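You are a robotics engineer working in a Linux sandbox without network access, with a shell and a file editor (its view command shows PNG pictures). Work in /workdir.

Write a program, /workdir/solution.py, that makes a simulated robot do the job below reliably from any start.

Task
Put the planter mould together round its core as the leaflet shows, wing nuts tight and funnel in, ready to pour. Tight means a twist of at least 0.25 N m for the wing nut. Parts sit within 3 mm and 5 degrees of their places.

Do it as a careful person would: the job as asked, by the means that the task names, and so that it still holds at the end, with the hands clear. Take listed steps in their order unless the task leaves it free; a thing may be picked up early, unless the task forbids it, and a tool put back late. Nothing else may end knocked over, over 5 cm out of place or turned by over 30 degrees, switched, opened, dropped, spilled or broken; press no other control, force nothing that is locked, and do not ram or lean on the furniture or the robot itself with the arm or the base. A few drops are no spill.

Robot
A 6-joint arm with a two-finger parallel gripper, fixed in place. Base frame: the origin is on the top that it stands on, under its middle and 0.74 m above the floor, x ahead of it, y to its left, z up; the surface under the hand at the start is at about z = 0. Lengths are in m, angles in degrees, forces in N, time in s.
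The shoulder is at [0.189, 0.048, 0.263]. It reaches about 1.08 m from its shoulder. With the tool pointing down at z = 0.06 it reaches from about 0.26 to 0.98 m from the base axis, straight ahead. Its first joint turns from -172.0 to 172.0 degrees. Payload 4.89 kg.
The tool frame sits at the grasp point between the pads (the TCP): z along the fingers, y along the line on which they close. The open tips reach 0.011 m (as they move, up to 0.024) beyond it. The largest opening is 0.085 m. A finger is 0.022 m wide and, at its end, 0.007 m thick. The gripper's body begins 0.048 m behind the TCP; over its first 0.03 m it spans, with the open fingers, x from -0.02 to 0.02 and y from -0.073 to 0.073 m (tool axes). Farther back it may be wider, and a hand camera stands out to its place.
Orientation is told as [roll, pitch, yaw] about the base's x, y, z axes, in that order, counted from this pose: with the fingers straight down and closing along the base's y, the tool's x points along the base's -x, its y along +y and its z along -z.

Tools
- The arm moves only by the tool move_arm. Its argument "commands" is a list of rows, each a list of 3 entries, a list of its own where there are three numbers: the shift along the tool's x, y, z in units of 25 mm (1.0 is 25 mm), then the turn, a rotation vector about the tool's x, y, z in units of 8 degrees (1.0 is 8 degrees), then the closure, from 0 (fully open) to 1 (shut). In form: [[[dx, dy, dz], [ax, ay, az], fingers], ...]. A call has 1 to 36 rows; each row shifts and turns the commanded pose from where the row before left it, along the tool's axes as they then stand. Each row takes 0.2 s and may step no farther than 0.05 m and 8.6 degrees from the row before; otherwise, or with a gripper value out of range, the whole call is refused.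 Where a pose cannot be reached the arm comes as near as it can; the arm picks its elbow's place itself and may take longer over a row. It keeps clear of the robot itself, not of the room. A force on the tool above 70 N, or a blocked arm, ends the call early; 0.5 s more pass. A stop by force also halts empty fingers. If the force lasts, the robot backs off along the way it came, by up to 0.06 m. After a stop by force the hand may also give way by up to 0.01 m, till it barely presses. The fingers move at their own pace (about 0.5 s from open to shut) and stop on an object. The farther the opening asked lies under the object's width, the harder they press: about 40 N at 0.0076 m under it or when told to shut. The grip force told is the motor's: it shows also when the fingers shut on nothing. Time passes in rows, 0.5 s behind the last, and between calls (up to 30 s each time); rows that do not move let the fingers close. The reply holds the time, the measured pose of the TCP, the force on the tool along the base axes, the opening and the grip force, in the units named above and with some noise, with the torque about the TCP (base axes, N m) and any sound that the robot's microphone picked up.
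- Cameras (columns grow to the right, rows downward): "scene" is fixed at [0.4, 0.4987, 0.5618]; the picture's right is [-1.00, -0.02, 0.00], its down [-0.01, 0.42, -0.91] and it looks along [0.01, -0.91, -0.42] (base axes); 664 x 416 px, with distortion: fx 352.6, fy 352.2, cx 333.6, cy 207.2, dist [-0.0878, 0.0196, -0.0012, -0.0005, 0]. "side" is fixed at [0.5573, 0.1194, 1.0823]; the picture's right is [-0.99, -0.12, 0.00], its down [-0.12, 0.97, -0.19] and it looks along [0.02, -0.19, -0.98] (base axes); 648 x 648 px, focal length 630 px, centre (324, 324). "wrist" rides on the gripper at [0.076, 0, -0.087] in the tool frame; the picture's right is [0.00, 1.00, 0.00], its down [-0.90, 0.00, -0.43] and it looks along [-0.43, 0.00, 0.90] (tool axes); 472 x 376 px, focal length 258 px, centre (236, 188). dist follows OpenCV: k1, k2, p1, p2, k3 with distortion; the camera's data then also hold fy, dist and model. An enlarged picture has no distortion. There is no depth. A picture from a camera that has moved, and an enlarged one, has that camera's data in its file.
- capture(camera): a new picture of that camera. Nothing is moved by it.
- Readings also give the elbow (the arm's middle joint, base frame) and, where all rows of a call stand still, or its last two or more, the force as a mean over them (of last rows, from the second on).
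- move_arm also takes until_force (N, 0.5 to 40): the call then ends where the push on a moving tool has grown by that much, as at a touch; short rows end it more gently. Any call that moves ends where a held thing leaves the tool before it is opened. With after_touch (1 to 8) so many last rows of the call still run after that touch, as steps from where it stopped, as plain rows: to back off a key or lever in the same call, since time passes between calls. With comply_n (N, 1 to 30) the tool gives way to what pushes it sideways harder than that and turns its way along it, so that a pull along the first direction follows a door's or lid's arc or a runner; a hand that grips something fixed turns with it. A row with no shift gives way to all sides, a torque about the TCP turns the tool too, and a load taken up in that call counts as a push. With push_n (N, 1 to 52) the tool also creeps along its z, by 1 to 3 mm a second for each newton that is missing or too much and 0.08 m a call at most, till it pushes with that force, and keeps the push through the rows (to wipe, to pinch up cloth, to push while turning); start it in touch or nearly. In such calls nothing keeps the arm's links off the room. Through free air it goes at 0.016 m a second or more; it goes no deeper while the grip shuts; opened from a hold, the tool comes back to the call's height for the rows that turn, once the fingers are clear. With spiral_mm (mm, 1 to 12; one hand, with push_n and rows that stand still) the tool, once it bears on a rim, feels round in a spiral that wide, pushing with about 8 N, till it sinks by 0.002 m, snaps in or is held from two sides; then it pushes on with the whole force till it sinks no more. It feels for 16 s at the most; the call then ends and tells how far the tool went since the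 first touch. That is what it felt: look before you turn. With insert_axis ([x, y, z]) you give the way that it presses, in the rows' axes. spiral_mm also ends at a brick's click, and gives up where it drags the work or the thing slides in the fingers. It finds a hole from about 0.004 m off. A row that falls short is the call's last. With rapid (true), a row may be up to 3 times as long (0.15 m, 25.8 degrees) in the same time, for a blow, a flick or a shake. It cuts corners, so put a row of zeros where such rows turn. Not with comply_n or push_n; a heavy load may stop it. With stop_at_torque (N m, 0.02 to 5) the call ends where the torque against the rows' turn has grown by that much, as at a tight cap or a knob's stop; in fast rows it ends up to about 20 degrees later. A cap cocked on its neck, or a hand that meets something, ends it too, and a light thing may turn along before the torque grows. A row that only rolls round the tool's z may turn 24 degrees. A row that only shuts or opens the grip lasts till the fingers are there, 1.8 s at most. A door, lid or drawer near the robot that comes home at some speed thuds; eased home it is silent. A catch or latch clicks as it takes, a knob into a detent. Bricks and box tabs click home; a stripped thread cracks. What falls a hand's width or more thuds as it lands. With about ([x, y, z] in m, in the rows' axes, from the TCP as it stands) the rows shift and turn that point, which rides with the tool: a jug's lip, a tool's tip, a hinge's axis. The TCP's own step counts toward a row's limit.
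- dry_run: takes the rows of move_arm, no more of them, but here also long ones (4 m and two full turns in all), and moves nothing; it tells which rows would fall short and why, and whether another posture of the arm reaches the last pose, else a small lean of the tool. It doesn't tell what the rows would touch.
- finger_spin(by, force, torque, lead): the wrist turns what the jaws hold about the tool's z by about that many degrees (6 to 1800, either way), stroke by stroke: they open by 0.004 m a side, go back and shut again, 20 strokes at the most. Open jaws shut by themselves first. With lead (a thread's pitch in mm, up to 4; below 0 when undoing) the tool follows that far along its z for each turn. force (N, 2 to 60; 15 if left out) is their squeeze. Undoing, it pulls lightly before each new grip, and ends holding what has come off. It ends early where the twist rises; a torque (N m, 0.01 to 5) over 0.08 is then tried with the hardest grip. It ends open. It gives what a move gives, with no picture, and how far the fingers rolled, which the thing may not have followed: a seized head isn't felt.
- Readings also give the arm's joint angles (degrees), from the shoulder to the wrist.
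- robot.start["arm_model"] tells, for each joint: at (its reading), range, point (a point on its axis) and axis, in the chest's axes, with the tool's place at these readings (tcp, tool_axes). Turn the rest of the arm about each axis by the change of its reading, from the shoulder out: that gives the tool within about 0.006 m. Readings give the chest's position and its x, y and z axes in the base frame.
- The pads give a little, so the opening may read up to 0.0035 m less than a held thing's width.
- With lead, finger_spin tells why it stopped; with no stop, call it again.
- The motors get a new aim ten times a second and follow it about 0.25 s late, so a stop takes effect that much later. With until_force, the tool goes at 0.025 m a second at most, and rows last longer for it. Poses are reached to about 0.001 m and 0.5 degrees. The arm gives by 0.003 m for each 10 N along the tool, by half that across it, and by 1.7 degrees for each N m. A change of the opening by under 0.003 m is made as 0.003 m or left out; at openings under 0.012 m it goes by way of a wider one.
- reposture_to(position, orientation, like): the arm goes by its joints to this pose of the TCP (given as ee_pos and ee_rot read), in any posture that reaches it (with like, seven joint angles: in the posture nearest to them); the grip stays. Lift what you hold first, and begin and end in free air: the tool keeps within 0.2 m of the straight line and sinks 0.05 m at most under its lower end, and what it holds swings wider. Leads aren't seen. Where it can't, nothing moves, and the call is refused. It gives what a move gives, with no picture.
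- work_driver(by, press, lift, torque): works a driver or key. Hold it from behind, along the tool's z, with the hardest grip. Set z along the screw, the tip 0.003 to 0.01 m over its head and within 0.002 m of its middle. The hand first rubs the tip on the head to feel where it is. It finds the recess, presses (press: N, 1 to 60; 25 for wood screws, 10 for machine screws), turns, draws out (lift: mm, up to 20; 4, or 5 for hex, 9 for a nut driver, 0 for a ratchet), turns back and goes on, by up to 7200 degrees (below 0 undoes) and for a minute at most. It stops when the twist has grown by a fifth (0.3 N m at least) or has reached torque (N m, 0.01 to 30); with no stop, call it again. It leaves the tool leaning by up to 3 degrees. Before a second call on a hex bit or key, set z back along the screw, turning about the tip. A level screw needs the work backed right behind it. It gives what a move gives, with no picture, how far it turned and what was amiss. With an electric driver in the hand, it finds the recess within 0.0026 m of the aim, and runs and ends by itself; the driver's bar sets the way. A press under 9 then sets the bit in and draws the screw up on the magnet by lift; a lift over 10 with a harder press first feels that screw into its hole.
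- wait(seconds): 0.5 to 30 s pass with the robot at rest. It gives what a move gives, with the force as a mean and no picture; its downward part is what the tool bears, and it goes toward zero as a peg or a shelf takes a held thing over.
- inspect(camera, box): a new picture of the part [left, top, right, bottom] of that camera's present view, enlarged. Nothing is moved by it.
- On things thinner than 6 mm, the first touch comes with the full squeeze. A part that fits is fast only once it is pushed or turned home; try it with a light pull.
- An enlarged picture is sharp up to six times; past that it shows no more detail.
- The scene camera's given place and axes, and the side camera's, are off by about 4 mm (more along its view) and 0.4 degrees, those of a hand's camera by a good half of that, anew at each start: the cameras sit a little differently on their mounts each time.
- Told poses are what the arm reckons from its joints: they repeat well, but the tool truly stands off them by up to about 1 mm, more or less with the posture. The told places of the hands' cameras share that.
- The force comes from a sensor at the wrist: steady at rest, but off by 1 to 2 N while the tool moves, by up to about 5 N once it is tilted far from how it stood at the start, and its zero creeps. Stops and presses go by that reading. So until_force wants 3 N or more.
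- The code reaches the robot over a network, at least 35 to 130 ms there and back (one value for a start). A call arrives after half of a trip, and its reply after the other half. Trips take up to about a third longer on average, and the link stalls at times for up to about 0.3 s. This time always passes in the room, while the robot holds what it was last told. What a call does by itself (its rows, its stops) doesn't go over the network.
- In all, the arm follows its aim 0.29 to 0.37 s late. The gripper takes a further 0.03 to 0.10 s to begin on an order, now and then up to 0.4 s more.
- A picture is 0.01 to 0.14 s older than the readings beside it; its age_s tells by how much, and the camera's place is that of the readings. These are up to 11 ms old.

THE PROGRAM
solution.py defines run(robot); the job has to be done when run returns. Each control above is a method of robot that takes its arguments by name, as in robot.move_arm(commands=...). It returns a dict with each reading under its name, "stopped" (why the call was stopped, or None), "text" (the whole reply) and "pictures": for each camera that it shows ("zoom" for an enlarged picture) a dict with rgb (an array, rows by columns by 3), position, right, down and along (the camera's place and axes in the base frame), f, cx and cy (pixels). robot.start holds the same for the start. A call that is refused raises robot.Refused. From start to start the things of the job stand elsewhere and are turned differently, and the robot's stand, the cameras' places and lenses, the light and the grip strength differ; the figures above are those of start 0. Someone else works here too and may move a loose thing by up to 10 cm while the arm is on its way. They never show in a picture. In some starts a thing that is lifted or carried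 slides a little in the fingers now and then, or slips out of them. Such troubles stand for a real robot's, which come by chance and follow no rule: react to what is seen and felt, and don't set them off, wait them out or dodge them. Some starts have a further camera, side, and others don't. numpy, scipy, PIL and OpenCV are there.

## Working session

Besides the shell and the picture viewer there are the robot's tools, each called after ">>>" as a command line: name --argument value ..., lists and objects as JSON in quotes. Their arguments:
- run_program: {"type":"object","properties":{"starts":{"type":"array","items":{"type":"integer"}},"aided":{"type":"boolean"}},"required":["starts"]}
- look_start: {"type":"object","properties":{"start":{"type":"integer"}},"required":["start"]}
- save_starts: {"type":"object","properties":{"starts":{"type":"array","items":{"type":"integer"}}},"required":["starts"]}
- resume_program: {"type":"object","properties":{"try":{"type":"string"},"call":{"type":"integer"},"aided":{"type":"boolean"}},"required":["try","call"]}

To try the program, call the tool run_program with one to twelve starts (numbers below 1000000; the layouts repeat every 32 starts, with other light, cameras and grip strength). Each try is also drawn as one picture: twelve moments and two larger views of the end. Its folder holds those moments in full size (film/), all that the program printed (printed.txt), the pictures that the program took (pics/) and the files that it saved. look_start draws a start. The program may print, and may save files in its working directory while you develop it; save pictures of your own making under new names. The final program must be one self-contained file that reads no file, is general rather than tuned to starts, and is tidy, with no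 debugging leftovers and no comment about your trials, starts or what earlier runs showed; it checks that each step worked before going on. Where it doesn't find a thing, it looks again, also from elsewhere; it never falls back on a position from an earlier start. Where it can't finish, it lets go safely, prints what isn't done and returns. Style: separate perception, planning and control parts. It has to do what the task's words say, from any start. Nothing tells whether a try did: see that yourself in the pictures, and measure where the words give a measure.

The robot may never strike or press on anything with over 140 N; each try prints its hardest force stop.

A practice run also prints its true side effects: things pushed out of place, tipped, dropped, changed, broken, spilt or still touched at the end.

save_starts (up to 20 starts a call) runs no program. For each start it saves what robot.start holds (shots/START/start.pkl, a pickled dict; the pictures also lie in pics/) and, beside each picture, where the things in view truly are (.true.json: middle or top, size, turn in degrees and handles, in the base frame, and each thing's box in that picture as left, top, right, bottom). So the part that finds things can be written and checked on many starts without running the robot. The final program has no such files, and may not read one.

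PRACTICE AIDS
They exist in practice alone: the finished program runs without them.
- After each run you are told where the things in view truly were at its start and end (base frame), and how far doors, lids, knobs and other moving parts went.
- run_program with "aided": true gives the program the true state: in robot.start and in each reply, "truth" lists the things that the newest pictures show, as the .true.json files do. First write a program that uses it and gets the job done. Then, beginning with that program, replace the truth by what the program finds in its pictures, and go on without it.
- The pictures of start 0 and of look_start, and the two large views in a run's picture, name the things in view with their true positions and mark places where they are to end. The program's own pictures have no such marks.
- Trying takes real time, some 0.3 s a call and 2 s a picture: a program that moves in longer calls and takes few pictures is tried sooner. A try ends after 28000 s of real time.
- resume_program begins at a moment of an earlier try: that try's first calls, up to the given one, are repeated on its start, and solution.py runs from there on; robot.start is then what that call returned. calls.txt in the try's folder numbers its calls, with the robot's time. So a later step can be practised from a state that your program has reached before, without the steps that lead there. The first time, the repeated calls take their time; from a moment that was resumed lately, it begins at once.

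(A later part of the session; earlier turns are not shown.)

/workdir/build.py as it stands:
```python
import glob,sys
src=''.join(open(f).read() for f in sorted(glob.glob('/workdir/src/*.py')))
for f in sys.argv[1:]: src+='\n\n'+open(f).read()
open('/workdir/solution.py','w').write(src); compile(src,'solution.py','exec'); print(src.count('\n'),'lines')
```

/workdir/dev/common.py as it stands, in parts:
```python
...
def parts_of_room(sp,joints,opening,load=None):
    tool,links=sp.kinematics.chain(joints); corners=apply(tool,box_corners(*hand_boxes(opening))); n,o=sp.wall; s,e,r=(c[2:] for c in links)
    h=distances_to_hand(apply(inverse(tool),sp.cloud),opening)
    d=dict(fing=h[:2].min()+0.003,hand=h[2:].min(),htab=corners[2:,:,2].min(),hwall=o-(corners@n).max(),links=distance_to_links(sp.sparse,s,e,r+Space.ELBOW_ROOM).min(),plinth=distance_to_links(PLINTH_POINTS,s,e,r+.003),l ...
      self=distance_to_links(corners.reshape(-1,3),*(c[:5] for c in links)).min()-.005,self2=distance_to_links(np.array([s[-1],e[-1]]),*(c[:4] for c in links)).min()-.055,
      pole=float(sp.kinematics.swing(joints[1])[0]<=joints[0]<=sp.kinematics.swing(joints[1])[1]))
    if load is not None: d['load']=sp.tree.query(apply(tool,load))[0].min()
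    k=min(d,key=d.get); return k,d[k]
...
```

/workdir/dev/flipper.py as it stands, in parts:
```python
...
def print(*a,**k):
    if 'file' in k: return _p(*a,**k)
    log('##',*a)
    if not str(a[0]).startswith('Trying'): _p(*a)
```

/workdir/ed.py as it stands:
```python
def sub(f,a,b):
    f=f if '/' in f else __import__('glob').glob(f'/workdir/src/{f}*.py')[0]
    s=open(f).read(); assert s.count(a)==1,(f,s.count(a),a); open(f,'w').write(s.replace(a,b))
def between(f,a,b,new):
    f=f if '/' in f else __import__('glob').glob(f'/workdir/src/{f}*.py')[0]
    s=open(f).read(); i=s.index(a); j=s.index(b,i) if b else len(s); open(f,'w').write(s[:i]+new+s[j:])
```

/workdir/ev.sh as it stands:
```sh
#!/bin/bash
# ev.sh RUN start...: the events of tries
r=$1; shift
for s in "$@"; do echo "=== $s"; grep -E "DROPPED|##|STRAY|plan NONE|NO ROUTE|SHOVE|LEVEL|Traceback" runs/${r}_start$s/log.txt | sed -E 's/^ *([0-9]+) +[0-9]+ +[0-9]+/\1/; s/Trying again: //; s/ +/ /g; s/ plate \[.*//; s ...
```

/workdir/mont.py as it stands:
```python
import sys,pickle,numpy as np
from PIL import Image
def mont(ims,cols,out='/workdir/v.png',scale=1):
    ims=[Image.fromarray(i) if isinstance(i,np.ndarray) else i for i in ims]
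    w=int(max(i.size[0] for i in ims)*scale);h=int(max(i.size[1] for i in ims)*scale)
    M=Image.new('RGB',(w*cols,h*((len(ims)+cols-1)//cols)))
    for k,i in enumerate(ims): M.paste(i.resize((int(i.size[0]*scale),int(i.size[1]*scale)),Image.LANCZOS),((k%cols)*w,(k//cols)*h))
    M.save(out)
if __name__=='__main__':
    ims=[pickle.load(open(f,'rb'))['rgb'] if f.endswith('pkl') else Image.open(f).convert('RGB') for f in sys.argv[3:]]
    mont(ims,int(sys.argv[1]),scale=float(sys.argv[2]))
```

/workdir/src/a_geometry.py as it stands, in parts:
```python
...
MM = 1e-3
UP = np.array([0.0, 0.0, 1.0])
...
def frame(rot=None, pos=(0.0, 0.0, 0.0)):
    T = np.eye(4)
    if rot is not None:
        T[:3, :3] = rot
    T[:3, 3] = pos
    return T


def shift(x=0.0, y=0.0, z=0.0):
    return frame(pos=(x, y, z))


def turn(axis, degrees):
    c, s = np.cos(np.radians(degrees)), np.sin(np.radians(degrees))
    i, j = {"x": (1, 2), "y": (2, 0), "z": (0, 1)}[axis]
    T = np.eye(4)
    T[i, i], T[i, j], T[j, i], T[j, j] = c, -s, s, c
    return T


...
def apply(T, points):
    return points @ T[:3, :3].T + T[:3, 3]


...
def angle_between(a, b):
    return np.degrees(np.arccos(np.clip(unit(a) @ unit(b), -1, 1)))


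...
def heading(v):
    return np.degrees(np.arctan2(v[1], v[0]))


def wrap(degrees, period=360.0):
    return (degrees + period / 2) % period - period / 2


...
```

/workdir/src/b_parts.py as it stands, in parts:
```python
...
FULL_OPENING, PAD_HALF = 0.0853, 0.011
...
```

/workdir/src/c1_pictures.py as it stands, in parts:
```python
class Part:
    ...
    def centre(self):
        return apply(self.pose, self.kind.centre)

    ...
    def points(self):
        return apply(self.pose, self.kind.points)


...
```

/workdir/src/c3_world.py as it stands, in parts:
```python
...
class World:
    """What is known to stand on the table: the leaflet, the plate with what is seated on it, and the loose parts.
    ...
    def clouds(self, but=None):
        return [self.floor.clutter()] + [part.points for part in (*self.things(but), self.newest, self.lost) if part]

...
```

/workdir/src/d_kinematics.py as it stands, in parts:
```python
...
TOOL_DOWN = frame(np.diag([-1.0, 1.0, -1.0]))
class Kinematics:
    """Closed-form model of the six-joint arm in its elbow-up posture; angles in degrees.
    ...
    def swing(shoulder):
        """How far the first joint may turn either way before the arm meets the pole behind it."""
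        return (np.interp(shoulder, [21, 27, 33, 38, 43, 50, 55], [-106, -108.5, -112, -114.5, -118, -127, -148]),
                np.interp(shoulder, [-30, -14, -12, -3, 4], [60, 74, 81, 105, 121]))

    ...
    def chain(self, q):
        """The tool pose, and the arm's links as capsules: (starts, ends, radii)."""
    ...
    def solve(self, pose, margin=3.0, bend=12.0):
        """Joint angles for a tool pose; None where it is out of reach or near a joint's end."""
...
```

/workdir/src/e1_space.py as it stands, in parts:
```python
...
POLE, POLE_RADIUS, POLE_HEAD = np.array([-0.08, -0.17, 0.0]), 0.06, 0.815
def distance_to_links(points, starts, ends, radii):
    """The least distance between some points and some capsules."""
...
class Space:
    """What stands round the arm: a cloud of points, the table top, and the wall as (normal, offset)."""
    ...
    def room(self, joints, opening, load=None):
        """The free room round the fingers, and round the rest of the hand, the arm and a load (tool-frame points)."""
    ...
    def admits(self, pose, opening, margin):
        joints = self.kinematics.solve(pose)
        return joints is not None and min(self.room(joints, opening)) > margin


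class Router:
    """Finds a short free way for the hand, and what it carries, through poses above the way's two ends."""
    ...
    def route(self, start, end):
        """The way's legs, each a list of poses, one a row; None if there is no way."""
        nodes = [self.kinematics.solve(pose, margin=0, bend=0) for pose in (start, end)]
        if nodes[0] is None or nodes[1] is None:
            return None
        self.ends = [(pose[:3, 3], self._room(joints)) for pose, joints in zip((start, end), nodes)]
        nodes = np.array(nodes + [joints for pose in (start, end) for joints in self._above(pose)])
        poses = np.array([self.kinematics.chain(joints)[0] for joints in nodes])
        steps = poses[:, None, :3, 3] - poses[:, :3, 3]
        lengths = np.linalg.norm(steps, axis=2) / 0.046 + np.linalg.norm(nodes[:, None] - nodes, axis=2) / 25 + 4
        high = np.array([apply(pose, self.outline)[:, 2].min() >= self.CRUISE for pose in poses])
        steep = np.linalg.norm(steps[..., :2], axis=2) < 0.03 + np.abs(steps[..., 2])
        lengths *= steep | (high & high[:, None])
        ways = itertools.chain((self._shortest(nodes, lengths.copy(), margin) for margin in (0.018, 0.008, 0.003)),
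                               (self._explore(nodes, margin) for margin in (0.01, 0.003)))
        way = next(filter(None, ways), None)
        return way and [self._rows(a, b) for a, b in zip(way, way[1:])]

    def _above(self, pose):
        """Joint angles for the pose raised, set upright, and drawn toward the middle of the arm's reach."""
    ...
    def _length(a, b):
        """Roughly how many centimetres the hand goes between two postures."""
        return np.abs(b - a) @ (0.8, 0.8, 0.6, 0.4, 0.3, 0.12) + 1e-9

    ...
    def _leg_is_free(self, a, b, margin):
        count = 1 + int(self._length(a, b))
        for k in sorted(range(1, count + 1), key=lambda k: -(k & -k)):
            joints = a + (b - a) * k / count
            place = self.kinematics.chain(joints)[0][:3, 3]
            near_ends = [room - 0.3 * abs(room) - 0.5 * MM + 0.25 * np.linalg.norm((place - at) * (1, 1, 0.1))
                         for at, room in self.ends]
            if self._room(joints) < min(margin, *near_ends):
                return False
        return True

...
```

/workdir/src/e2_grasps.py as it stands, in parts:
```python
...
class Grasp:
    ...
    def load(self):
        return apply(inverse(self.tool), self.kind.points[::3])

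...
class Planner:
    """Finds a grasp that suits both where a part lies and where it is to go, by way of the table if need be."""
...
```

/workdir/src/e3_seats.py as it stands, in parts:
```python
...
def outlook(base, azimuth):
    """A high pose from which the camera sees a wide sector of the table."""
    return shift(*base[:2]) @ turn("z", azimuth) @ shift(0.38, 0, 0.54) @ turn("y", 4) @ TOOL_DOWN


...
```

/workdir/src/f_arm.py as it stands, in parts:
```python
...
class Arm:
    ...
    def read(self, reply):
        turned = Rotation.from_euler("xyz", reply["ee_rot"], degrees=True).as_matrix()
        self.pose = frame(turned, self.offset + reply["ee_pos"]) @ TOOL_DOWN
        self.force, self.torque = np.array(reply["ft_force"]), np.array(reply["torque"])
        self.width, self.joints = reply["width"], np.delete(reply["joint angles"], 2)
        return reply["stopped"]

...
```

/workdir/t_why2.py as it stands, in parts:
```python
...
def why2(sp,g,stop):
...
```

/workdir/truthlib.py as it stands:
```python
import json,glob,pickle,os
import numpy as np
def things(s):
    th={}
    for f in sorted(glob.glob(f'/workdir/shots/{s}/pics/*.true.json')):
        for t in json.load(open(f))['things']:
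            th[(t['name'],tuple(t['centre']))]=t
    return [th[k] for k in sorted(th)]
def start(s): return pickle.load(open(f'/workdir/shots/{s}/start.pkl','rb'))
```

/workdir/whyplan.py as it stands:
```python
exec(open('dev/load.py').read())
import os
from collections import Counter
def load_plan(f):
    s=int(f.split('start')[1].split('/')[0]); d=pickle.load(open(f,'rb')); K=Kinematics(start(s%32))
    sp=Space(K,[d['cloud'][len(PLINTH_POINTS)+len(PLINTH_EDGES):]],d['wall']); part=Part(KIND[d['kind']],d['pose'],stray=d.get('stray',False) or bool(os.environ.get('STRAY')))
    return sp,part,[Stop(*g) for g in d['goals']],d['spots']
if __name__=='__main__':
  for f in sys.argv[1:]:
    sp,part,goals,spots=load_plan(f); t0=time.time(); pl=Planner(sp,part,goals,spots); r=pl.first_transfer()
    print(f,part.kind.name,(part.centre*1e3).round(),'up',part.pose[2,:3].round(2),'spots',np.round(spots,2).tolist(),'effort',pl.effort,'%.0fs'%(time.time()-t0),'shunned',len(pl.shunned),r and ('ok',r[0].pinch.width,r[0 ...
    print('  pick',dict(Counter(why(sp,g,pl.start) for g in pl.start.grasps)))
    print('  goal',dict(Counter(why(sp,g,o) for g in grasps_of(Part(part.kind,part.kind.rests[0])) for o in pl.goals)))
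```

```bash
cd /workdir; head -20 runs/030_start38/log.txt | cut -c1-200; N=30 bash ev.sh 030 48 42 49 50 35 40 43 47 32 45 46
```

```text
   1     0    2  NO ROUTE [-199. -750.  225.] [ 132. -373.  540.] [np.float64(-0.5), np.float64(22.2)]
   1     0    2 ## Trying again: no free way.
   1     0    3  NO ROUTE [-199. -750.  225.] [ 132. -373.  540.] [np.float64(-0.5), np.float64(22.2)]
   1     0    3 ## Trying again: no free way.
   1     0    5  NO ROUTE [-199. -750.  225.] [ 132. -373.  540.] [np.float64(-0.5), np.float64(22.2)]
   1     0    5 ## Trying again: no free way.
   1     0    6  NO ROUTE [-199. -750.  225.] [ 132. -373.  540.] [np.float64(-0.5), np.float64(22.2)]
   1     0    6 ## Trying again: no free way.
   1     0    8  NO ROUTE [-199. -750.  225.] [ 132. -373.  540.] [np.float64(-0.5), np.float64(22.2)]
   1     0    8 ## Trying again: no free way.
   1     0    9  NO ROUTE [-199. -750.  225.] [ 132. -373.  540.] [np.float64(-0.5), np.float64(22.2)]
   1     0    9 ## Trying again: no free way.
   1     0    9 ## Stopped: too many attempts failed. Not in place: foot piece.
   1     0    9 end rss 108
=== 48
70 DROPPED foot piece [((185, 580, 17), 171)]
81 STRAY o033 4 0.96 foot@186,580,16 y-34 r0 tilt 170
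83 plan NONE 0
83 SHOVE foot@186,580,16 y-34 r0 [-5. 18. 0.]
99 STRAY o038 4 0.96 foot@185,590,16 y-121 r0 tilt 161
101 plan NONE 0
101 ## there is no way to take the foot piece.
103 plan NONE 0
103 SHOVE foot@185,590,16 y-121 r0 [-5. 18. 0.]
119 STRAY o043 4 0.93 foot@186,594,15 y-25 r0 tilt 159
121 ## there is no way to take the foot piece.
123 ## there is no way to take the foot piece.
161 ## Stopped: too many attempts failed. Not in place: foot piece.
=== 42
69 DROPPED foot piece [((226, -227, 17), 0)]
108 DROPPED foot piece [((338, -220, 33), 17)]
125 STRAY o048 4 0.93 foot@344,-226,8 y36 r0 tilt 163
125 plan NONE 0
125 ## there is no way to take the foot piece.
127 plan NONE 0
127 ## there is no way to take the foot piece.
129 plan NONE 0
129 ## there is no way to take the foot piece.
170 ## Stopped: too many attempts failed. Not in place: foot piece.
=== 49
72 DROPPED foot piece [((731, 116, 17), 180)]
83 STRAY o031 4 0.97 foot@732,116,15 y-94 r0 tilt 179
85 plan NONE 0
85 SHOVE foot@732,116,15 y-94 r0 [-69. 0. 0.]
105 STRAY o036 4 0.95 foot@694,135,16 y149 r0 tilt 155
107 plan NONE 0
107 SHOVE foot@694,135,16 y149 r0 [-69. 0. 0.]
126 STRAY o041 4 0.97 foot@643,137,16 y-100 r0 tilt 155
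128 plan NONE 2
128 SHOVE foot@643,137,16 y-100 r0 [-69. 0. 0.]
145 STRAY o046 4 0.95 foot@602,155,15 y134 r0 tilt 155
147 plan NONE 0
147 ## there is no way to take the foot piece.
149 ## there is no way to take the foot piece.
151 ## there is no way to take the foot piece.
185 ## Stopped: too many attempts failed. Not in place: foot piece.
=== 50
70 ## REAL SLIP
82 STRAY o029 4 0.90 foot@218,-551,37 y-100 r0 tilt 0
96 DROPPED foot piece [((63, -467, 17), 156)]
108 STRAY o036 4 0.93 foot@63,-467,17 y109 r0 tilt 155
110 plan NONE 32
110 SHOVE foot@63,-467,17 y109 r0 [-69. 0. 0.]
127 STRAY o041 4 0.94 foot@18,-448,16 y-2 r0 tilt 155
129 plan NONE 0
129 SHOVE foot@18,-448,16 y-2 r0 [-69. 0. 0.]
146 STRAY o046 4 0.91 foot@-43,-440,15 y-5 r0 tilt 155
149 plan NONE 0
149 SHOVE foot@-43,-440,15 y-5 r0 [-49. 49. 0.]
270 STRAY o075 2 0.93 foot@-71,-400,15 y-13 r0 tilt 156
270 ## the foot piece is out of sight.
270 ## the foot piece is out of sight.
270 ## the foot piece is out of sight.
270 ## Stopped: too many attempts failed. Not in place: foot piece.
=== 35
69 DROPPED foot piece [((334, 33, 17), 156)]
82 STRAY o030 4 0.91 foot@332,33,17 y-52 r0 tilt 155
84 plan NONE 42
84 SHOVE foot@332,33,17 y-52 r0 [49. 49. 0.]
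103 STRAY o035 4 0.92 foot@374,69,15 y-60 r0 tilt 155
105 plan NONE 24
105 SHOVE foot@374,69,15 y-60 r0 [25. 42. 0.]
125 STRAY o041 4 0.95 foot@389,94,16 y29 r0 tilt 155
127 plan NONE 0
127 SHOVE foot@389,94,16 y29 r0 [35. 60. 0.]
144 STRAY o047 4 0.94 foot@419,140,15 y-65 r0 tilt 155
146 plan NONE 24
146 SHOVE foot@419,140,15 y-65 r0 [ 0. 69. 0.]
163 STRAY o052 4 0.91 foot@407,192,16 y-65 r0 tilt 155
165 plan NONE 26
165 SHOVE foot@407,192,16 y-65 r0 [ 0. 69. 0.]
183 STRAY o057 4 0.95 foot@411,201,15 y-74 r0 tilt 155
185 plan NONE 24
185 SHOVE foot@411,201,15 y-74 r0 [-18. 67. 0.]
204 STRAY o062 4 0.94 foot@391,260,15 y20 r0 tilt 155
206 plan NONE 0
206 SHOVE foot@391,260,15 y20 r0 [-60. 34. 0.]
224 STRAY o067 4 0.95 foot@364,296,16 y-84 r0 tilt 155
226 plan NONE 26
226 SHOVE foot@364,296,16 y-84 r0 [-69. 0. 0.]
244 STRAY o072 4 0.95 foot@300,296,16 y-84 r0 tilt 155
246 SHOVE foot@300,296,16 y-84 r0 [-18. 67. 0.]
262 STRAY o077 4 0.96 foot@304,344,16 y-114 r0 tilt 155
293 DROPPED foot piece [((202, 84, 17), 0)]
=== 40
67 DROPPED foot piece [((433, -265, 17), 156)]
80 STRAY o028 4 0.91 foot@431,-265,15 y-124 r0 tilt 155
82 plan NONE 26
82 SHOVE foot@431,-265,15 y-124 r0 [ 5. 18. 0.]
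100 STRAY o033 4 0.90 foot@435,-258,16 y145 r0 tilt 155
102 plan NONE 0
102 SHOVE foot@435,-258,16 y145 r0 [-60. -35. 0.]
120 STRAY o038 4 0.95 foot@391,-282,15 y42 r0 tilt 155
122 plan NONE 24
122 SHOVE foot@391,-282,15 y42 r0 [-49. 49. 0.]
141 STRAY o043 4 0.93 foot@374,-240,16 y-86 r0 tilt 155
143 plan NONE 0
143 SHOVE foot@374,-240,16 y-86 r0 [-60. -35. 0.]
160 STRAY o048 4 0.95 foot@326,-255,16 y-99 r0 tilt 155
162 plan NONE 0
162 SHOVE foot@326,-255,16 y-99 r0 [-49. -49. 0.]
180 STRAY o053 4 0.89 foot@289,-257,16 y-133 r0 tilt 155
182 SHOVE foot@289,-257,16 y-133 r0 [-18. -67. 0.]
200 STRAY o058 4 0.87 foot@276,-307,16 y47 r0 tilt 155
202 SHOVE foot@276,-307,16 y47 r0 [ 18. -67. 0.]
218 STRAY o063 4 0.85 foot@277,-334,16 y30 r0 tilt 155
220 SHOVE foot@277,-334,16 y30 r0 [ 18. -67. 0.]
236 STRAY o068 4 0.93 foot@295,-391,15 y-151 r0 tilt 155
238 SHOVE foot@295,-391,15 y-151 r0 [-69. 0. 0.]
255 STRAY o073 4 0.97 foot@259,-395,16 y-62 r0 tilt 155
257 SHOVE foot@259,-395,16 y-62 r0 [-69. 0. 0.]
275 STRAY o078 4 0.90 foot@201,-408,16 y130 r0 tilt 155
277 SHOVE foot@201,-408,16 y130 r0 [18. 67. 0.]
294 STRAY o083 4 0.96 foot@227,-376,16 y20 r0 tilt 155
296 SHOVE foot@227,-376,16 y20 r0 [49. 49. 0.]
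=== 43
73 DROPPED foot piece [((587, -148, 34), 156)]
82 ## the foot piece does not sit in its place.
94 STRAY o035 4 0.94 foot@586,-149,32 y64 r0 tilt 156
126 DROPPED foot piece [((847, -35, 17), 156)]
140 STRAY o046 4 0.80 foot@843,-37,16 y-49 r0 tilt 158
142 plan NONE 0
142 SHOVE foot@843,-37,16 y-49 r0 [-60. 34. 0.]
159 STRAY o051 4 0.91 foot@804,-4,15 y23 r0 tilt 156
161 plan NONE 0
161 SHOVE foot@804,-4,15 y23 r0 [-69. 0. 0.]
177 STRAY o056 4 0.89 foot@749,-10,16 y20 r0 tilt 155
179 plan NONE 0
179 SHOVE foot@749,-10,16 y20 r0 [-49. 49. 0.]
195 STRAY o061 4 0.84 foot@727,29,15 y-3 r0 tilt 157
197 SHOVE foot@727,29,15 y-3 r0 [-49. 49. 0.]
214 STRAY o066 4 0.91 foot@691,51,15 y-110 r0 tilt 155
216 plan NONE 5
216 SHOVE foot@691,51,15 y-110 r0 [60. 34. 0.]
233 STRAY o071 4 0.96 foot@711,55,15 y-39 r0 tilt 155
235 SHOVE foot@711,55,15 y-39 r0 [60. 34. 0.]
251 STRAY o076 4 0.95 foot@761,87,16 y-38 r0 tilt 155
=== 47
69 DROPPED foot piece [((930, -46, 17), 156)]
84 STRAY o029 4 0.96 foot@929,-47,16 y48 r0 tilt 156
86 plan NONE 0
86 SHOVE foot@929,-47,16 y48 r0 [-69. 0. 0.]
105 STRAY o034 4 0.90 foot@894,-28,15 y-62 r0 tilt 155
107 plan NONE 0
107 SHOVE foot@894,-28,15 y-62 r0 [-69. 0. 0.]
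126 STRAY o039 4 0.91 foot@842,-37,16 y-68 r0 tilt 155
128 plan NONE 0
128 SHOVE foot@842,-37,16 y-68 r0 [-69. 0. 0.]
144 STRAY o044 4 0.94 foot@818,-15,15 y109 r0 tilt 155
146 SHOVE foot@818,-15,15 y109 r0 [-69. 0. 0.]
165 STRAY o049 4 0.91 foot@764,-12,15 y-88 r0 tilt 155
167 SHOVE foot@764,-12,15 y-88 r0 [-69. 0. 0.]
184 STRAY o054 4 0.97 foot@727,-4,15 y-126 r0 tilt 155
213 ## REAL SLIP
=== 32
69 DROPPED foot piece [((687, 34, 17), 0)]
86 DROPPED foot piece [((837, 32, 17), 156)]
97 STRAY o037 4 0.89 foot@836,32,16 y-60 r0 tilt 155
99 plan NONE 0
99 SHOVE foot@836,32,16 y-60 r0 [-69. 0. 0.]
116 STRAY o042 4 0.93 foot@813,52,15 y22 r0 tilt 155
118 plan NONE 3
118 SHOVE foot@813,52,15 y22 r0 [-69. 0. 0.]
135 STRAY o047 4 0.92 foot@756,51,15 y-168 r0 tilt 155
=== 45
62 DROPPED foot piece [((352, -76, 17), 0)]
73 STRAY o028 4 0.86 foot@352,-76,16 y-23 r0 tilt 0
86 DROPPED foot piece [((558, -104, 29), 15)]
106 STRAY o039 4 0.86 foot@559,-105,28 y35 r0 tilt 15
=== 46
83 DROPPED foot piece [((412, 47, 42), 117)]
95 STRAY o035 4 0.93 foot@413,47,41 y107 r0 tilt 117
131 DROPPED foot piece [((398, -263, 38), 0)]
142 STRAY o047 4 0.91 foot@399,-262,37 y-14 r0 tilt 0
```

```bash
cd /workdir && cat dev/common.py | sed -n 1,80p; ls shots | tr '\n' ' '; cat > t.py <<'E'
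exec(open('dev/load.py').read())
import glob
f=sorted(glob.glob('runs/030_start38/route*.pkl'))[0]; d=pickle.load(open(f,'rb')); K=Kinematics(start(38))
sp=Space(K,[],d['wall']); a,b=d['a'],d['b']; qa,qb=K.solve(a,0,0),K.solve(b); print(qa,qb,start(38)['joint angles'],K.swing(qa[1]))
for t in np.linspace(0,1,11):
    q=qa+(qb-qa)*t; print(q.round(),np.round(np.array(sp.room(q,FULL_OPENING))*1e3,1),parts_of_room(sp,q,FULL_OPENING),K.swing(q[1]))
E
python3 t.py
```

```text
import sys,pickle,glob,time
sys.path.insert(0,'/workdir')
from mont import mont
from truthlib import *
NAME={'clamping plate':'PLATE','foot piece':'FOOT','core':'CORE','side piece':'SIDE','collar':'COLLAR','clamp bar':'BAR','wing nut':'NUT','sprue funnel':'FUNNEL'}
def true_pose(t):
    k=globals()[NAME[t['name']]]; c=np.array(t['centre'],float)
    if k is SIDE:
        R=turn('z',t['yaw']+45); return k,frame(R[:3,:3],c-apply(R,np.array([32.6-SIDE_RADIUS,0,33])*MM))
    if k is NUT: return k,k.lying(1,c[0],c[1],t['yaw'])
    if k is FUNNEL and t['tilt']>30: return k,None
    return k,k.lying(0,c[0],c[1],t['yaw'])
def true_world(th):
    parts=[];clouds=[];wall=(np.array([1.,0,0]),5.)
    for t in th:
        c=np.array(t['centre'],float)
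        if t['name'] in NAME:
            k,p=true_pose(t)
            if p is None: p=k.lying(1,c[0],c[1],t['yaw'])
            parts.append(Part(k,p))
        elif t['name']=='leaflet':
            T=shift(c[0],c[1])@turn('z',t['yaw'])
            m=Mesh([sweep(np.array([[(x,-96.5,0),(x,57,265),(x,96,0)] for x in(-210,210)])*MM,False)])
            clouds.append(apply(T,surface_points(m,0.008))); n=T[:3,1]; wall=(n,n@apply(T,np.array([0,0.105,0])))
        elif abs(t['foot_top_z'][0])<0.01:
            s=np.array(t['size'])*500
            clouds.append(apply(shift(c[0],c[1])@turn('z',t['yaw']),surface_points(Mesh([slab(rectangle(s[0],s[1]),0,2*s[2])]),0.006)))
    return parts,clouds,wall
def true_spots(space,parts,near):
    g=np.stack(np.meshgrid(np.arange(-1,1,.02),np.arange(-1,1,.02)),-1).reshape(-1,2)
    r=np.linalg.norm(g-space.kinematics.base[:2],axis=1); g=g[(r>.38)&(r<.72)]
    hull=cv2.convexHull(np.array([p.centre[:2] for p in parts],np.float32))
    g=g[[cv2.pointPolygonTest(hull,tuple(map(float,x)),True)>-0.06 for x in g]]
    d=cKDTree(space.cloud[:,:2]).query(g)[0]; sc=np.minimum(d,0.16)-0.1*np.linalg.norm(g-near[:2],axis=1); out=[]
    for i in np.argsort(-sc):
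        if d[i]>0.06 and all(np.linalg.norm(g[i]-o)>0.1 for o in out): out.append(g[i])
    return out[:3]
def parts_of_room(sp,joints,opening,load=None):
    tool,links=sp.kinematics.chain(joints); corners=apply(tool,box_corners(*hand_boxes(opening))); n,o=sp.wall; s,e,r=(c[2:] for c in links)
    h=distances_to_hand(apply(inverse(tool),sp.cloud),opening)
    d=dict(fing=h[:2].min()+0.003,hand=h[2:].min(),htab=corners[2:,:,2].min(),hwall=o-(corners@n).max(),links=distance_to_links(sp.sparse,s,e,r+Space.ELBOW_ROOM).min(),plinth=distance_to_links(PLINTH_POINTS,s,e,r+.003),ltab=np.min(np.minimum(s[:,2],e[:,2])-r),lwall=np.min(o-np.maximum(s@n,e@n)-r),
      self=distance_to_links(corners.reshape(-1,3),*(c[:5] for c in links)).min()-.005,self2=distance_to_links(np.array([s[-1],e[-1]]),*(c[:4] for c in links)).min()-.055,
      pole=float(sp.kinematics.swing(joints[1])[0]<=joints[0]<=sp.kinematics.swing(joints[1])[1]))
    if load is not None: d['load']=sp.tree.query(apply(tool,load))[0].min()
    k=min(d,key=d.get); return k,d[k]
def why(sp,g,stop):
    tool=stop.pose@g.tool; h=apply(tool,box_corners(*hand_boxes(g.pinch.opening)))[...,2]
    if h[2:].min()<.004: return 'table'
    for i,p in enumerate([tool,shift(z=stop.entry+.008)@tool,backed_off(tool,.02),backed_off(tool,.055)]):
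        q=sp.kinematics.solve(p,6)
        if q is None: return 'ik%d'%i
        k,v=parts_of_room(sp,q,g.pinch.opening)
        if v<.004: return k+str(i)
    return 'ok' if g.fits else 'fits'
0 1 10 101 11 12 13 14 15 16 17 18 19 2 20 21 22 23 24 25 26 27 28 29 3 30 31 34 35 37 38 4 40 42 43 45 46 47 49 5 50 52 53 55 56 6 66 69 7 8 9 98 [-118.74   45.21   58.9   104.25   90.04 -118.74] [-98.77 -13.85  87.21  69.59  91.35 -19.69] [-118.8, 45.2, 0.0, 58.8, 104.2, 90.0, -118.8] (np.float64(-120.83948633839874), np.float64(121.0))
[-119.   45.   59.  104.   90. -119.] [30.  -0.5] ('plinth', np.float64(0.10317247245131206)) (np.float64(-120.83948633839874), np.float64(121.0))
[-117.   39.   62.  101.   90. -109.] [ 30.  -22.3] ('pole', 0.0) (np.float64(-115.41183074775792), np.float64(121.0))
[-115.   33.   65.   97.   90.  -99.] [ 30.  -35.4] ('pole', 0.0) (np.float64(-112.19837066678483), np.float64(121.0))
[-113.   27.   67.   94.   90.  -89.] [ 30.  -30.2] ('pole', 0.0) (np.float64(-108.78633926603298), np.float64(121.0))
[-111.   22.   70.   90.   91.  -79.] [ 30.  -19.6] ('pole', 0.0) (np.float64(-106.24374720534547), np.float64(121.0))
[-109.   16.   73.   87.   91.  -69.] [ 30.  -12.3] ('pole', 0.0) (np.float64(-106.0), np.float64(121.0))
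[-107.   10.   76.   83.   91.  -59.] [30.  -5.2] ('pole', 0.0) (np.float64(-106.0), np.float64(121.0))
[-105.    4.   79.   80.   91.  -49.] [30.   1.8] ('self', np.float64(0.08895408908332174)) (np.float64(-106.0), np.float64(120.69684852964205))
[-103.   -2.   82.   77.   91.  -39.] [30.   8.8] ('self', np.float64(0.08849155763815668)) (np.float64(-106.0), np.float64(107.19770791165293))
[-101.   -8.   84.   73.   91.  -30.] [30.  15.6] ('self', np.float64(0.0906959670548045)) (np.float64(-106.0), np.float64(91.81499517594109))
[-99. -14.  87.  70.  91. -20.] [30.  22.2] ('self', np.float64(0.09420903225994172)) (np.float64(-106.0), np.float64(74.52412209712682))
```

```bash
cd /workdir && cat >> t.py <<'E'
def terms(q):
    tool,links=K.chain(q); starts,ends,radii=(c[2:] for c in links); low,high=K.swing(q[1])
    return np.round(1e3*np.array([distance_to_links(POLE[None], starts[1:3] * (1, 1, 0), ends[1:3] * (1, 1, 0), np.array([0.095, 0.09])),(1 + min(q[0] - low, high - q[0])) * 5 * MM,max(POLE_HEAD - ends[2, 2], (q[0] + 90) * 5 * MM)]),1),ends[2],starts[1]
for dq in (0,1,2,4,8,16): print(dq,terms(qa+[dq,0,0,0,0,0]))
for dq in (2,4,8,16): print('q2',dq,terms(qa+[0,dq,0,0,0,0]))
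E
python3 t.py | tail -10
```

```text
0 (array([ -0.5,  15.5, 348. ]), array([-0.27, -0.6 ,  0.47]), array([ 0.05, -0.34,  0.56]))
1 (array([  1.9,  20.5, 348. ]), array([-0.26, -0.6 ,  0.47]), array([ 0.05, -0.34,  0.56]))
2 (array([  4.4,  25.5, 348. ]), array([-0.25, -0.61,  0.47]), array([ 0.06, -0.34,  0.56]))
4 (array([  9.7,  35.5, 348. ]), array([-0.23, -0.62,  0.47]), array([ 0.07, -0.34,  0.56]))
8 (array([ 21.7,  55.5, 348. ]), array([-0.18, -0.64,  0.47]), array([ 0.09, -0.34,  0.56]))
16 (array([ 49.1,  95.5, 348. ]), array([-0.09, -0.66,  0.47]), array([ 0.14, -0.33,  0.56]))
q2 2 (array([  8.9,  28.3, 371.9]), array([-0.27, -0.6 ,  0.44]), array([ 0.04, -0.35,  0.55]))
q2 4 (array([ 18. ,  41.2, 396.1]), array([-0.27, -0.61,  0.42]), array([ 0.04, -0.35,  0.54]))
q2 8 (array([ 35.5, 113.7, 444.9]), array([-0.28, -0.62,  0.37]), array([ 0.03, -0.37,  0.52]))
q2 16 (array([ 66.4, 151.3, 543.8]), array([-0.28, -0.62,  0.27]), array([ 0.01, -0.4 ,  0.47]))
```

>>> save_starts --starts '[70,102,134,166,198,230,262,294,66,130,162,194,71,103,135,167,80,112,144,176]'

```text
shots/70: start.pkl, pics/000_scene.true.json, pics/000_wrist.true.json, pics/000_side.true.json
shots/102: start.pkl, pics/000_scene.true.json, pics/000_wrist.true.json, pics/000_side.true.json
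shots/134: start.pkl, pics/000_scene.true.json, pics/000_wrist.true.json, pics/000_side.true.json
shots/166: start.pkl, pics/000_scene.true.json, pics/000_wrist.true.json, pics/000_side.true.json
shots/198: start.pkl, pics/000_scene.true.json, pics/000_wrist.true.json, pics/000_side.true.json
shots/230: start.pkl, pics/000_scene.true.json, pics/000_wrist.true.json, pics/000_side.true.json
shots/262: start.pkl, pics/000_scene.true.json, pics/000_wrist.true.json, pics/000_side.true.json
shots/294: start.pkl, pics/000_scene.true.json, pics/000_wrist.true.json, pics/000_side.true.json
shots/66: start.pkl, pics/000_scene.true.json, pics/000_wrist.true.json, pics/000_side.true.json
shots/130: start.pkl, pics/000_scene.true.json, pics/000_wrist.true.json, pics/000_side.true.json
shots/162: start.pkl, pics/000_scene.true.json, pics/000_wrist.true.json, pics/000_side.true.json
shots/194: start.pkl, pics/000_scene.true.json, pics/000_wrist.true.json, pics/000_side.true.json
shots/71: start.pkl, pics/000_scene.true.json, pics/000_wrist.true.json, pics/000_side.true.json
shots/103: start.pkl, pics/000_scene.true.json, pics/000_wrist.true.json, pics/000_side.true.json
shots/135: start.pkl, pics/000_scene.true.json, pics/000_wrist.true.json, pics/000_side.true.json
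shots/167: start.pkl, pics/000_scene.true.json, pics/000_wrist.true.json, pics/000_side.true.json
shots/80: start.pkl, pics/000_scene.true.json, pics/000_wrist.true.json, pics/000_side.true.json
shots/112: start.pkl, pics/000_scene.true.json, pics/000_wrist.true.json, pics/000_side.true.json
shots/144: start.pkl, pics/000_scene.true.json, pics/000_wrist.true.json, pics/000_side.true.json
shots/176: start.pkl, pics/000_scene.true.json, pics/000_wrist.true.json, pics/000_side.true.json
```

```bash
cd /workdir && cat > t_first.py <<'E'
exec(open('dev/load.py').read())
import os
S=[int(a) for a in sys.argv[1:]] or sorted(map(int,os.listdir('shots')),key=lambda s:(s%32,s))
for s in S:
    st=start(s); K=Kinematics(st); w=World(); sp=Space(K,w.clouds(),w.wall); base=K.base
    pose=frame(Rotation.from_euler("xyz",st["ee_rot"],degrees=True).as_matrix(),np.array(st['ee_pos']))@TOOL_DOWN
    az=heading(pose[:3,3]-base); waiting=[a for a in wrap(az+30.0*np.arange(-5,6)) if sp.admits(outlook(base,a),FULL_OPENING,0.01)]
    a=min(waiting,key=lambda a:abs(a-az)); t0=time.time(); R=Router(sp,FULL_OPENING); r=R.route(pose,outlook(base,a))
    if r is None or time.time()-t0>0.5 or R.ends[0][1]<0.02 or sys.argv[1:] or s%32==6: print(s%32,s,np.round(st['ee_pos'],2),np.round(st['ee_rot']),np.round(st['joint angles']),'room %.0f'%(R.ends[0][1]*1e3),r and [len(l) for l in r],'%.1fs'%(time.time()-t0))
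E
python3 t_first.py
```

```text
2 34 [ 0.01 -0.63  0.27] [0. 0. 0.] [-107.   22.    0.   90.  112.   90. -107.] room -6 [16] 0.0s
2 130 [-0.02 -0.59  0.32] [-0.  0.  0.] [-111.   14.    0.   92.  106.   90. -111.] room -19 [14] 0.0s
5 37 [-0.05 -0.56  0.44] [0. 0. 0.] [-115.    8.    0.   82.   91.   90. -115.] room -40 [14] 0.0s
6 6 [ 0.38 -0.49  0.3 ] [0. 0. 0.] [-70.  14.   0.  96. 110.  90. -70.] room 30 [11] 0.0s
6 38 [-0.2  -0.75  0.23] [-0.  0.  0.] [-119.   45.    0.   59.  104.   90. -119.] room -0 None 1.5s
6 70 [ 0.4  -0.39  0.31] [0. 0. 0.] [-64.   4.   0. 106. 110.  90. -64.] room 30 [10] 0.0s
6 102 [-0.22 -0.74  0.23] [-0.  0.  0.] [-121.   46.    0.   58.  104.   90. -121.] room -3 None 1.5s
6 134 [-0.02 -0.56  0.29] [ 0.  0. -0.] [-111.   12.    0.  101.  112.   90. -111.] room -21 [14] 0.0s
6 166 [-0.15 -0.76  0.27] [0. 0. 0.] [-115.   43.    0.   56.   99.   90. -116.] room -0 [5, 17, 6] 0.7s
6 198 [ 0.15 -0.57  0.34] [0. 0. 0.] [-94.  11.   0.  93. 104.  90. -94.] room 30 [16] 0.0s
6 230 [-0.11 -0.77  0.33] [0. 0. 0.] [-112.   42.    0.   50.   91.   90. -112.] room 3 [4, 15, 4] 0.6s
6 262 [ 0.5  -0.23  0.31] [-0.  0.  0.] [-43.   2.   0. 108. 110.  90. -43.] room 30 [9] 0.0s
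6 294 [ 0.04 -0.56  0.29] [0. 0. 0.] [-106.   10.    0.  101.  112.   90. -106.] room -2 [13] 0.0s
7 7 [ 0.1  -0.42  0.32] [-0.  0. -0.] [-103.  -10.    0.  118.  109.   90. -103.] room 7 [11] 0.1s
7 135 [-0.15 -0.76  0.33] [0. 0. 0.] [-115.   42.    0.   48.   91.   90. -115.] room -5 [6, 9, 14, 2] 0.8s
23 55 [ 0.1  -0.46  0.28] [0. 0. 0.] [-102.   -2.    0.  116.  114.   90. -102.] room 13 [12] 0.0s
25 25 [ 0.03 -0.64  0.3 ] [-0.  0.  0.] [-105.   21.    0.   87.  108.   90. -105.] room 2 [15, 1] 0.1s
```

```bash
cd /workdir && python3 - <<'E'
from ed import *
sub('e1','''        nodes = np.array(nodes + [joints for pose in (start, end) for joints in self._above(pose)])
''','''        off_pole = [np.r_[joints[0] - np.copysign(angle, joints[0]), joints[1:]] for joints in nodes for angle in (8, 16, 28)]
        nodes = np.array(nodes + off_pole + [joints for pose in (start, end) for joints in self._above(pose)])
''')
E
python3 build.py dev/logger.py; python3 t_first.py; cat > t.py <<'E'
exec(open('dev/load.py').read())
import os
Q=np.array([start(int(s))['joint angles'] for s in os.listdir('shots')]); P=np.array([start(int(s))['ee_pos'] for s in os.listdir('shots')])
print(Q.min(0),Q.max(0)); r=np.hypot(P[:,0]-.06,P[:,1]); print(r.min(),r.max(),P[:,2].min(),P[:,2].max())
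print(np.round(Q[Q[:,0]>40][:,[0,1]]).tolist())
rng=np.random.default_rng(0); st=start(6); K=Kinematics(st); w=World(); sp=Space(K,w.clouds(),w.wall); base=K.base; bad=0;n=0
for i in range(500):
    az=rng.choice([rng.uniform(-125,-85),rng.uniform(60,135)]); pose=shift(*base[:2],rng.uniform(.2,.47))@turn('z',az)@shift(rng.uniform(.35,.82))@turn('z',-az)@TOOL_DOWN
    q=K.solve(pose,0,0)
    if q is None: continue
    room=min(sp.room(q,FULL_OPENING))
    if room<-0.06: continue
    n+=1
    waiting=[a for a in wrap(az+30.0*np.arange(-5,6)) if sp.admits(outlook(base,a),FULL_OPENING,0.01)]
    a=min(waiting,key=lambda a:abs(a-az)); t0=time.time(); R=Router(sp,FULL_OPENING); r=R.route(pose,outlook(base,a))
    if r is None or time.time()-t0>0.5: print(q.round(),'room %.0f'%(room*1e3),r and [len(l) for l in r],'%.1fs'%(time.time()-t0))
print(n)
E
python3 t.py
```

```text
2528 lines
2 34 [ 0.01 -0.63  0.27] [0. 0. 0.] [-107.   22.    0.   90.  112.   90. -107.] room -6 [16] 0.0s
2 130 [-0.02 -0.59  0.32] [-0.  0.  0.] [-111.   14.    0.   92.  106.   90. -111.] room -19 [14] 0.0s
5 37 [-0.05 -0.56  0.44] [0. 0. 0.] [-115.    8.    0.   82.   91.   90. -115.] room -40 [14] 0.0s
6 6 [ 0.38 -0.49  0.3 ] [0. 0. 0.] [-70.  14.   0.  96. 110.  90. -70.] room 30 [11] 0.0s
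6 38 [-0.2  -0.75  0.23] [-0.  0.  0.] [-119.   45.    0.   59.  104.   90. -119.] room -0 None 1.7s
6 70 [ 0.4  -0.39  0.31] [0. 0. 0.] [-64.   4.   0. 106. 110.  90. -64.] room 30 [10] 0.0s
6 102 [-0.22 -0.74  0.23] [-0.  0.  0.] [-121.   46.    0.   58.  104.   90. -121.] room -3 None 1.6s
6 134 [-0.02 -0.56  0.29] [ 0.  0. -0.] [-111.   12.    0.  101.  112.   90. -111.] room -21 [14] 0.0s
6 166 [-0.15 -0.76  0.27] [0. 0. 0.] [-115.   43.    0.   56.   99.   90. -116.] room -0 [6, 10, 18] 0.2s
6 198 [ 0.15 -0.57  0.34] [0. 0. 0.] [-94.  11.   0.  93. 104.  90. -94.] room 30 [16] 0.0s
6 230 [-0.11 -0.77  0.33] [0. 0. 0.] [-112.   42.    0.   50.   91.   90. -112.] room 3 [8, 17] 0.1s
6 262 [ 0.5  -0.23  0.31] [-0.  0.  0.] [-43.   2.   0. 108. 110.  90. -43.] room 30 [9] 0.0s
6 294 [ 0.04 -0.56  0.29] [0. 0. 0.] [-106.   10.    0.  101.  112.   90. -106.] room -2 [13] 0.0s
7 7 [ 0.1  -0.42  0.32] [-0.  0. -0.] [-103.  -10.    0.  118.  109.   90. -103.] room 7 [11] 0.0s
7 135 [-0.15 -0.76  0.33] [0. 0. 0.] [-115.   42.    0.   48.   91.   90. -115.] room -5 [8, 18] 0.1s
23 55 [ 0.1  -0.46  0.28] [0. 0. 0.] [-102.   -2.    0.  116.  114.   90. -102.] room 13 [12] 0.0s
25 25 [ 0.03 -0.64  0.3 ] [-0.  0.  0.] [-105.   21.    0.   87.  108.   90. -105.] room 2 [15, 1] 0.1s
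[-120.6  -16.9    0.    48.3   90.6   89.9 -120.6] [ 90.   45.5   0.  124.6 120.3  90.2  90.1]
0.38460999726996176 0.7952187937919979 0.2252 0.4351
[[90.0, 13.0], [78.0, -2.0], [51.0, -1.0]]
386
```

```bash
cd /workdir && python3 - <<'E'
from ed import *
sub('e1','''        count = 1 + int(self._length(a, b))
''','''        """Near the way's ends less room is asked: about what there is at the end, and more with the distance from it."""
        count, growth = 1 + int(self._length(a, b)), min(0.25, 25 * margin)
''')
sub('e1','0.5 * MM + 0.25 * np.linalg.norm((place','0.5 * MM + growth * np.linalg.norm((place')
E
python3 build.py dev/logger.py; python3 t_first.py | grep "^6 \|^7"; sed -i 's/range(500)/range(2500)/; s/if room<-0.06: continue/if room<-0.06 or room>0.012: continue/' t.py;  python3 t.py | tail -20
```

```text
2529 lines
6 6 [ 0.38 -0.49  0.3 ] [0. 0. 0.] [-70.  14.   0.  96. 110.  90. -70.] room 30 [11] 0.0s
6 38 [-0.2  -0.75  0.23] [-0.  0.  0.] [-119.   45.    0.   59.  104.   90. -119.] room -0 [8, 19] 0.3s
6 70 [ 0.4  -0.39  0.31] [0. 0. 0.] [-64.   4.   0. 106. 110.  90. -64.] room 30 [10] 0.0s
6 102 [-0.22 -0.74  0.23] [-0.  0.  0.] [-121.   46.    0.   58.  104.   90. -121.] room -3 [13, 21] 0.3s
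6 134 [-0.02 -0.56  0.29] [ 0.  0. -0.] [-111.   12.    0.  101.  112.   90. -111.] room -21 [14] 0.0s
6 166 [-0.15 -0.76  0.27] [0. 0. 0.] [-115.   43.    0.   56.   99.   90. -116.] room -0 [6, 10, 18] 0.2s
6 198 [ 0.15 -0.57  0.34] [0. 0. 0.] [-94.  11.   0.  93. 104.  90. -94.] room 30 [16] 0.0s
6 230 [-0.11 -0.77  0.33] [0. 0. 0.] [-112.   42.    0.   50.   91.   90. -112.] room 3 [8, 17] 0.1s
6 262 [ 0.5  -0.23  0.31] [-0.  0.  0.] [-43.   2.   0. 108. 110.  90. -43.] room 30 [9] 0.0s
6 294 [ 0.04 -0.56  0.29] [0. 0. 0.] [-106.   10.    0.  101.  112.   90. -106.] room -2 [13] 0.0s
7 7 [ 0.1  -0.42  0.32] [-0.  0. -0.] [-103.  -10.    0.  118.  109.   90. -103.] room 7 [11] 0.0s
7 135 [-0.15 -0.76  0.33] [0. 0. 0.] [-115.   42.    0.   48.   91.   90. -115.] room -5 [8, 18] 0.1s
[-120.6  -16.9    0.    48.3   90.6   89.9 -120.6] [ 90.   45.5   0.  124.6 120.3  90.2  90.1]
0.38460999726996176 0.7952187937919979 0.2252 0.4351
[[90.0, 13.0], [78.0, -2.0], [51.0, -1.0]]
713
```

```bash
cd /workdir && cat > t2.py <<'E'
import sys; sys.argv=sys.argv[:1]
exec(open('t_why2.py').read().split("for f in F")[0])
for f in sorted(glob.glob('runs/030_start*/plan*.pkl')):
    sp,part,goals,spots=load_plan(f)
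    pl=Planner(sp,part,goals,spots); R=Counter()
    for g in pl.start.grasps:
        t=part.pose@g.tool
        if g.pinch.width<0.02 and apply(part.pose,g.pinch.middle)[2]>part.centre[2] and angle_between(t[:3,2],-UP)<76: R[why2(sp,g,pl.start)]+=1
    a=part.pose[:3,2]; print(f[9:],(part.centre*1e3).round(),'r%.2f'%np.linalg.norm((part.centre-sp.kinematics.base)[:2]),'dir %4.0f'%wrap(heading(-a)-heading(part.centre-sp.kinematics.base)),'low %.1f'%(part.points[:,2].min()*1e3),len(spots),dict(R))
E
python3 t2.py
```

```text
start32/plan040.pkl [836.  32.  16.] r0.78 dir  109 low -0.8 3 {'table': 56, 'ik': 20, 'hand0': 4, 'hand1': 2, 'ok': 2}
start32/plan045.pkl [813.  52.  15.] r0.75 dir  117 low -1.4 3 {'table': 62, 'ik': 20, 'hand0': 2}
start35/plan033.pkl [332.  33.  17.] r0.27 dir -154 low -0.1 3 {'table': 52, 'lwall4': 4, 'hand0': 22, 'links0': 14}
start35/plan038.pkl [374.  69.  15.] r0.32 dir -171 low -1.4 3 {'table': 62, 'lwall0': 4, 'links0': 18}
start35/plan044.pkl [389.  94.  16.] r0.34 dir -156 low -1.2 3 {'table': 68, 'lwall0': 22, 'links0': 2}
start35/plan050.pkl [419. 140.  15.] r0.39 dir  175 low -1.6 3 {'table': 62, 'lwall0': 8, 'links0': 14}
start35/plan055.pkl [407. 192.  16.] r0.40 dir  167 low -1.5 3 {'table': 68, 'lwall0': 16, 'links0': 8}
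start35/plan060.pkl [411. 201.  15.] r0.40 dir  157 low -1.6 3 {'table': 62, 'lwall0': 10, 'links0': 12}
start35/plan065.pkl [391. 260.  15.] r0.42 dir  152 low -1.6 3 {'table': 62, 'lwall0': 14, 'links0': 8}
start35/plan070.pkl [364. 296.  16.] r0.42 dir  134 low -1.3 3 {'table': 60, 'lwall0': 16, 'links0': 8}
start35/plan075.pkl [300. 296.  16.] r0.38 dir  126 low -1.4 3 {'table': 62, 'lwall0': 12, 'lwall3': 2, 'links3': 4, 'links0': 4}
start40/plan031.pkl [ 431. -265.   15.] r0.46 dir -177 low -1.2 3 {'table': 60, 'links0': 8, 'hand0': 16}
start40/plan036.pkl [ 435. -258.   16.] r0.46 dir  168 low -1.3 3 {'table': 68, 'hand0': 24}
start40/plan041.pkl [ 391. -282.   15.] r0.43 dir -179 low -1.5 3 {'table': 62, 'links0': 12, 'hand0': 10}
start40/plan046.pkl [ 374. -240.   16.] r0.40 dir  120 low -1.0 3 {'table': 64, 'hand0': 4, 'ok': 24}
start40/plan051.pkl [ 326. -255.   16.] r0.37 dir  114 low -0.9 3 {'table': 68, 'ok': 22, 'htab4': 2}
start40/plan056.pkl [ 289. -257.   16.] r0.34 dir  100 low -0.7 3 {'table': 56, 'ok': 18, 'htab2': 4, 'htab0': 4, 'htab4': 2}
start40/plan061.pkl [ 276. -307.   16.] r0.38 dir  113 low -1.2 3 {'table': 62, 'ok': 20, 'htab4': 2}
start40/plan066.pkl [ 277. -334.   16.] r0.40 dir   76 low -1.1 3 {'table': 64, 'htab0': 6, 'ok': 2, 'htab2': 2, 'pole0': 15, 'hand0': 3}
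start40/plan071.pkl [ 295. -391.   15.] r0.46 dir   76 low -1.5 3 {'table': 62, 'ok': 4, 'htab2': 2, 'htab0': 6, 'pole0': 10}
start40/plan076.pkl [ 259. -395.   16.] r0.44 dir   11 low -1.2 3 {'table': 68, 'pole0': 2, 'ik': 22}
start40/plan081.pkl [ 201. -408.   16.] r0.43 dir   32 low -1.2 3 {'table': 62, 'pole0': 10, 'ik': 12}
start40/plan086.pkl [ 227. -376.   16.] r0.41 dir   85 low -0.8 3 {'table': 60, 'htab2': 2, 'htab0': 6, 'pole0': 16}
start42/plan051.pkl [ 344. -226.    8.] r0.36 dir  175 low -8.8 3 {}
start43/plan049.pkl [843. -37.  16.] r0.78 dir -139 low -0.8 3 {'table': 76}
start43/plan054.pkl [804.  -4.  15.] r0.74 dir -165 low -1.2 3 {'table': 70, 'ik': 14}
start43/plan059.pkl [749. -10.  16.] r0.69 dir -171 low -1.2 3 {'table': 62, 'ik': 22}
start43/plan064.pkl [727.  29.  15.] r0.67 dir -178 low -1.2 3 {'table': 78, 'ik': 6}
start43/plan069.pkl [691.  51.  15.] r0.63 dir  146 low -1.5 3 {'table': 62, 'ik': 18, 'hand4': 4}
start43/plan074.pkl [711.  55.  15.] r0.65 dir  125 low -1.3 3 {'table': 62, 'ik': 10, 'hand4': 4, 'ok': 8}
start47/plan032.pkl [929. -47.  16.] r0.87 dir -125 low -0.8 3 {'table': 64, 'ik': 20}
start47/plan037.pkl [894. -28.  15.] r0.83 dir -160 low -1.5 3 {'table': 62, 'ik': 22}
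start47/plan042.pkl [842. -37.  16.] r0.78 dir -165 low -1.3 3 {'table': 62, 'ik': 22}
start47/plan047.pkl [818. -15.  15.] r0.76 dir  108 low -1.3 3 {'table': 64, 'ik': 14, 'ok': 6}
start47/plan052.pkl [764. -12.  15.] r0.70 dir  104 low -1.5 3 {'table': 62, 'ik': 10, 'ok': 12}
start48/plan036.pkl [186. 580.  16.] r0.59 dir  128 low -1.3 3 {}
start48/plan041.pkl [185. 590.  16.] r0.60 dir   48 low -1.2 3 {'table': 102}
start48/plan046.pkl [186. 594.  15.] r0.61 dir   47 low -1.6 3 {'table': 104, 'links0': 2, 'hand0': 2, 'ik': 6}
start49/plan034.pkl [732. 116.  15.] r0.68 dir -138 low -1.5 3 {}
start49/plan039.pkl [694. 135.  16.] r0.65 dir  125 low -1.2 3 {'table': 62, 'ik': 10, 'ok': 12}
start49/plan044.pkl [643. 137.  16.] r0.60 dir  165 low -1.1 3 {'table': 62, 'ik': 22}
start49/plan049.pkl [602. 155.  15.] r0.56 dir  129 low -1.4 3 {'table': 66, 'ik': 4, 'ok': 14}
start50/plan039.pkl [  63. -467.   17.] r0.47 dir  -66 low 0.3 3 {'table': 52, 'ik': 10, 'plinth0': 7, 'self0': 7, 'hand0': 8, 'links0': 8}
start50/plan044.pkl [  18. -448.   16.] r0.45 dir  -97 low -1.0 3 {'table': 66, 'links0': 12, 'hand1': 2, 'hand4': 2, 'ok': 2}
start50/plan049.pkl [ -43. -440.   15.] r0.45 dir  -93 low -1.3 3 {'table': 66, 'links0': 7, 'ik': 1, 'ok': 10}
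```

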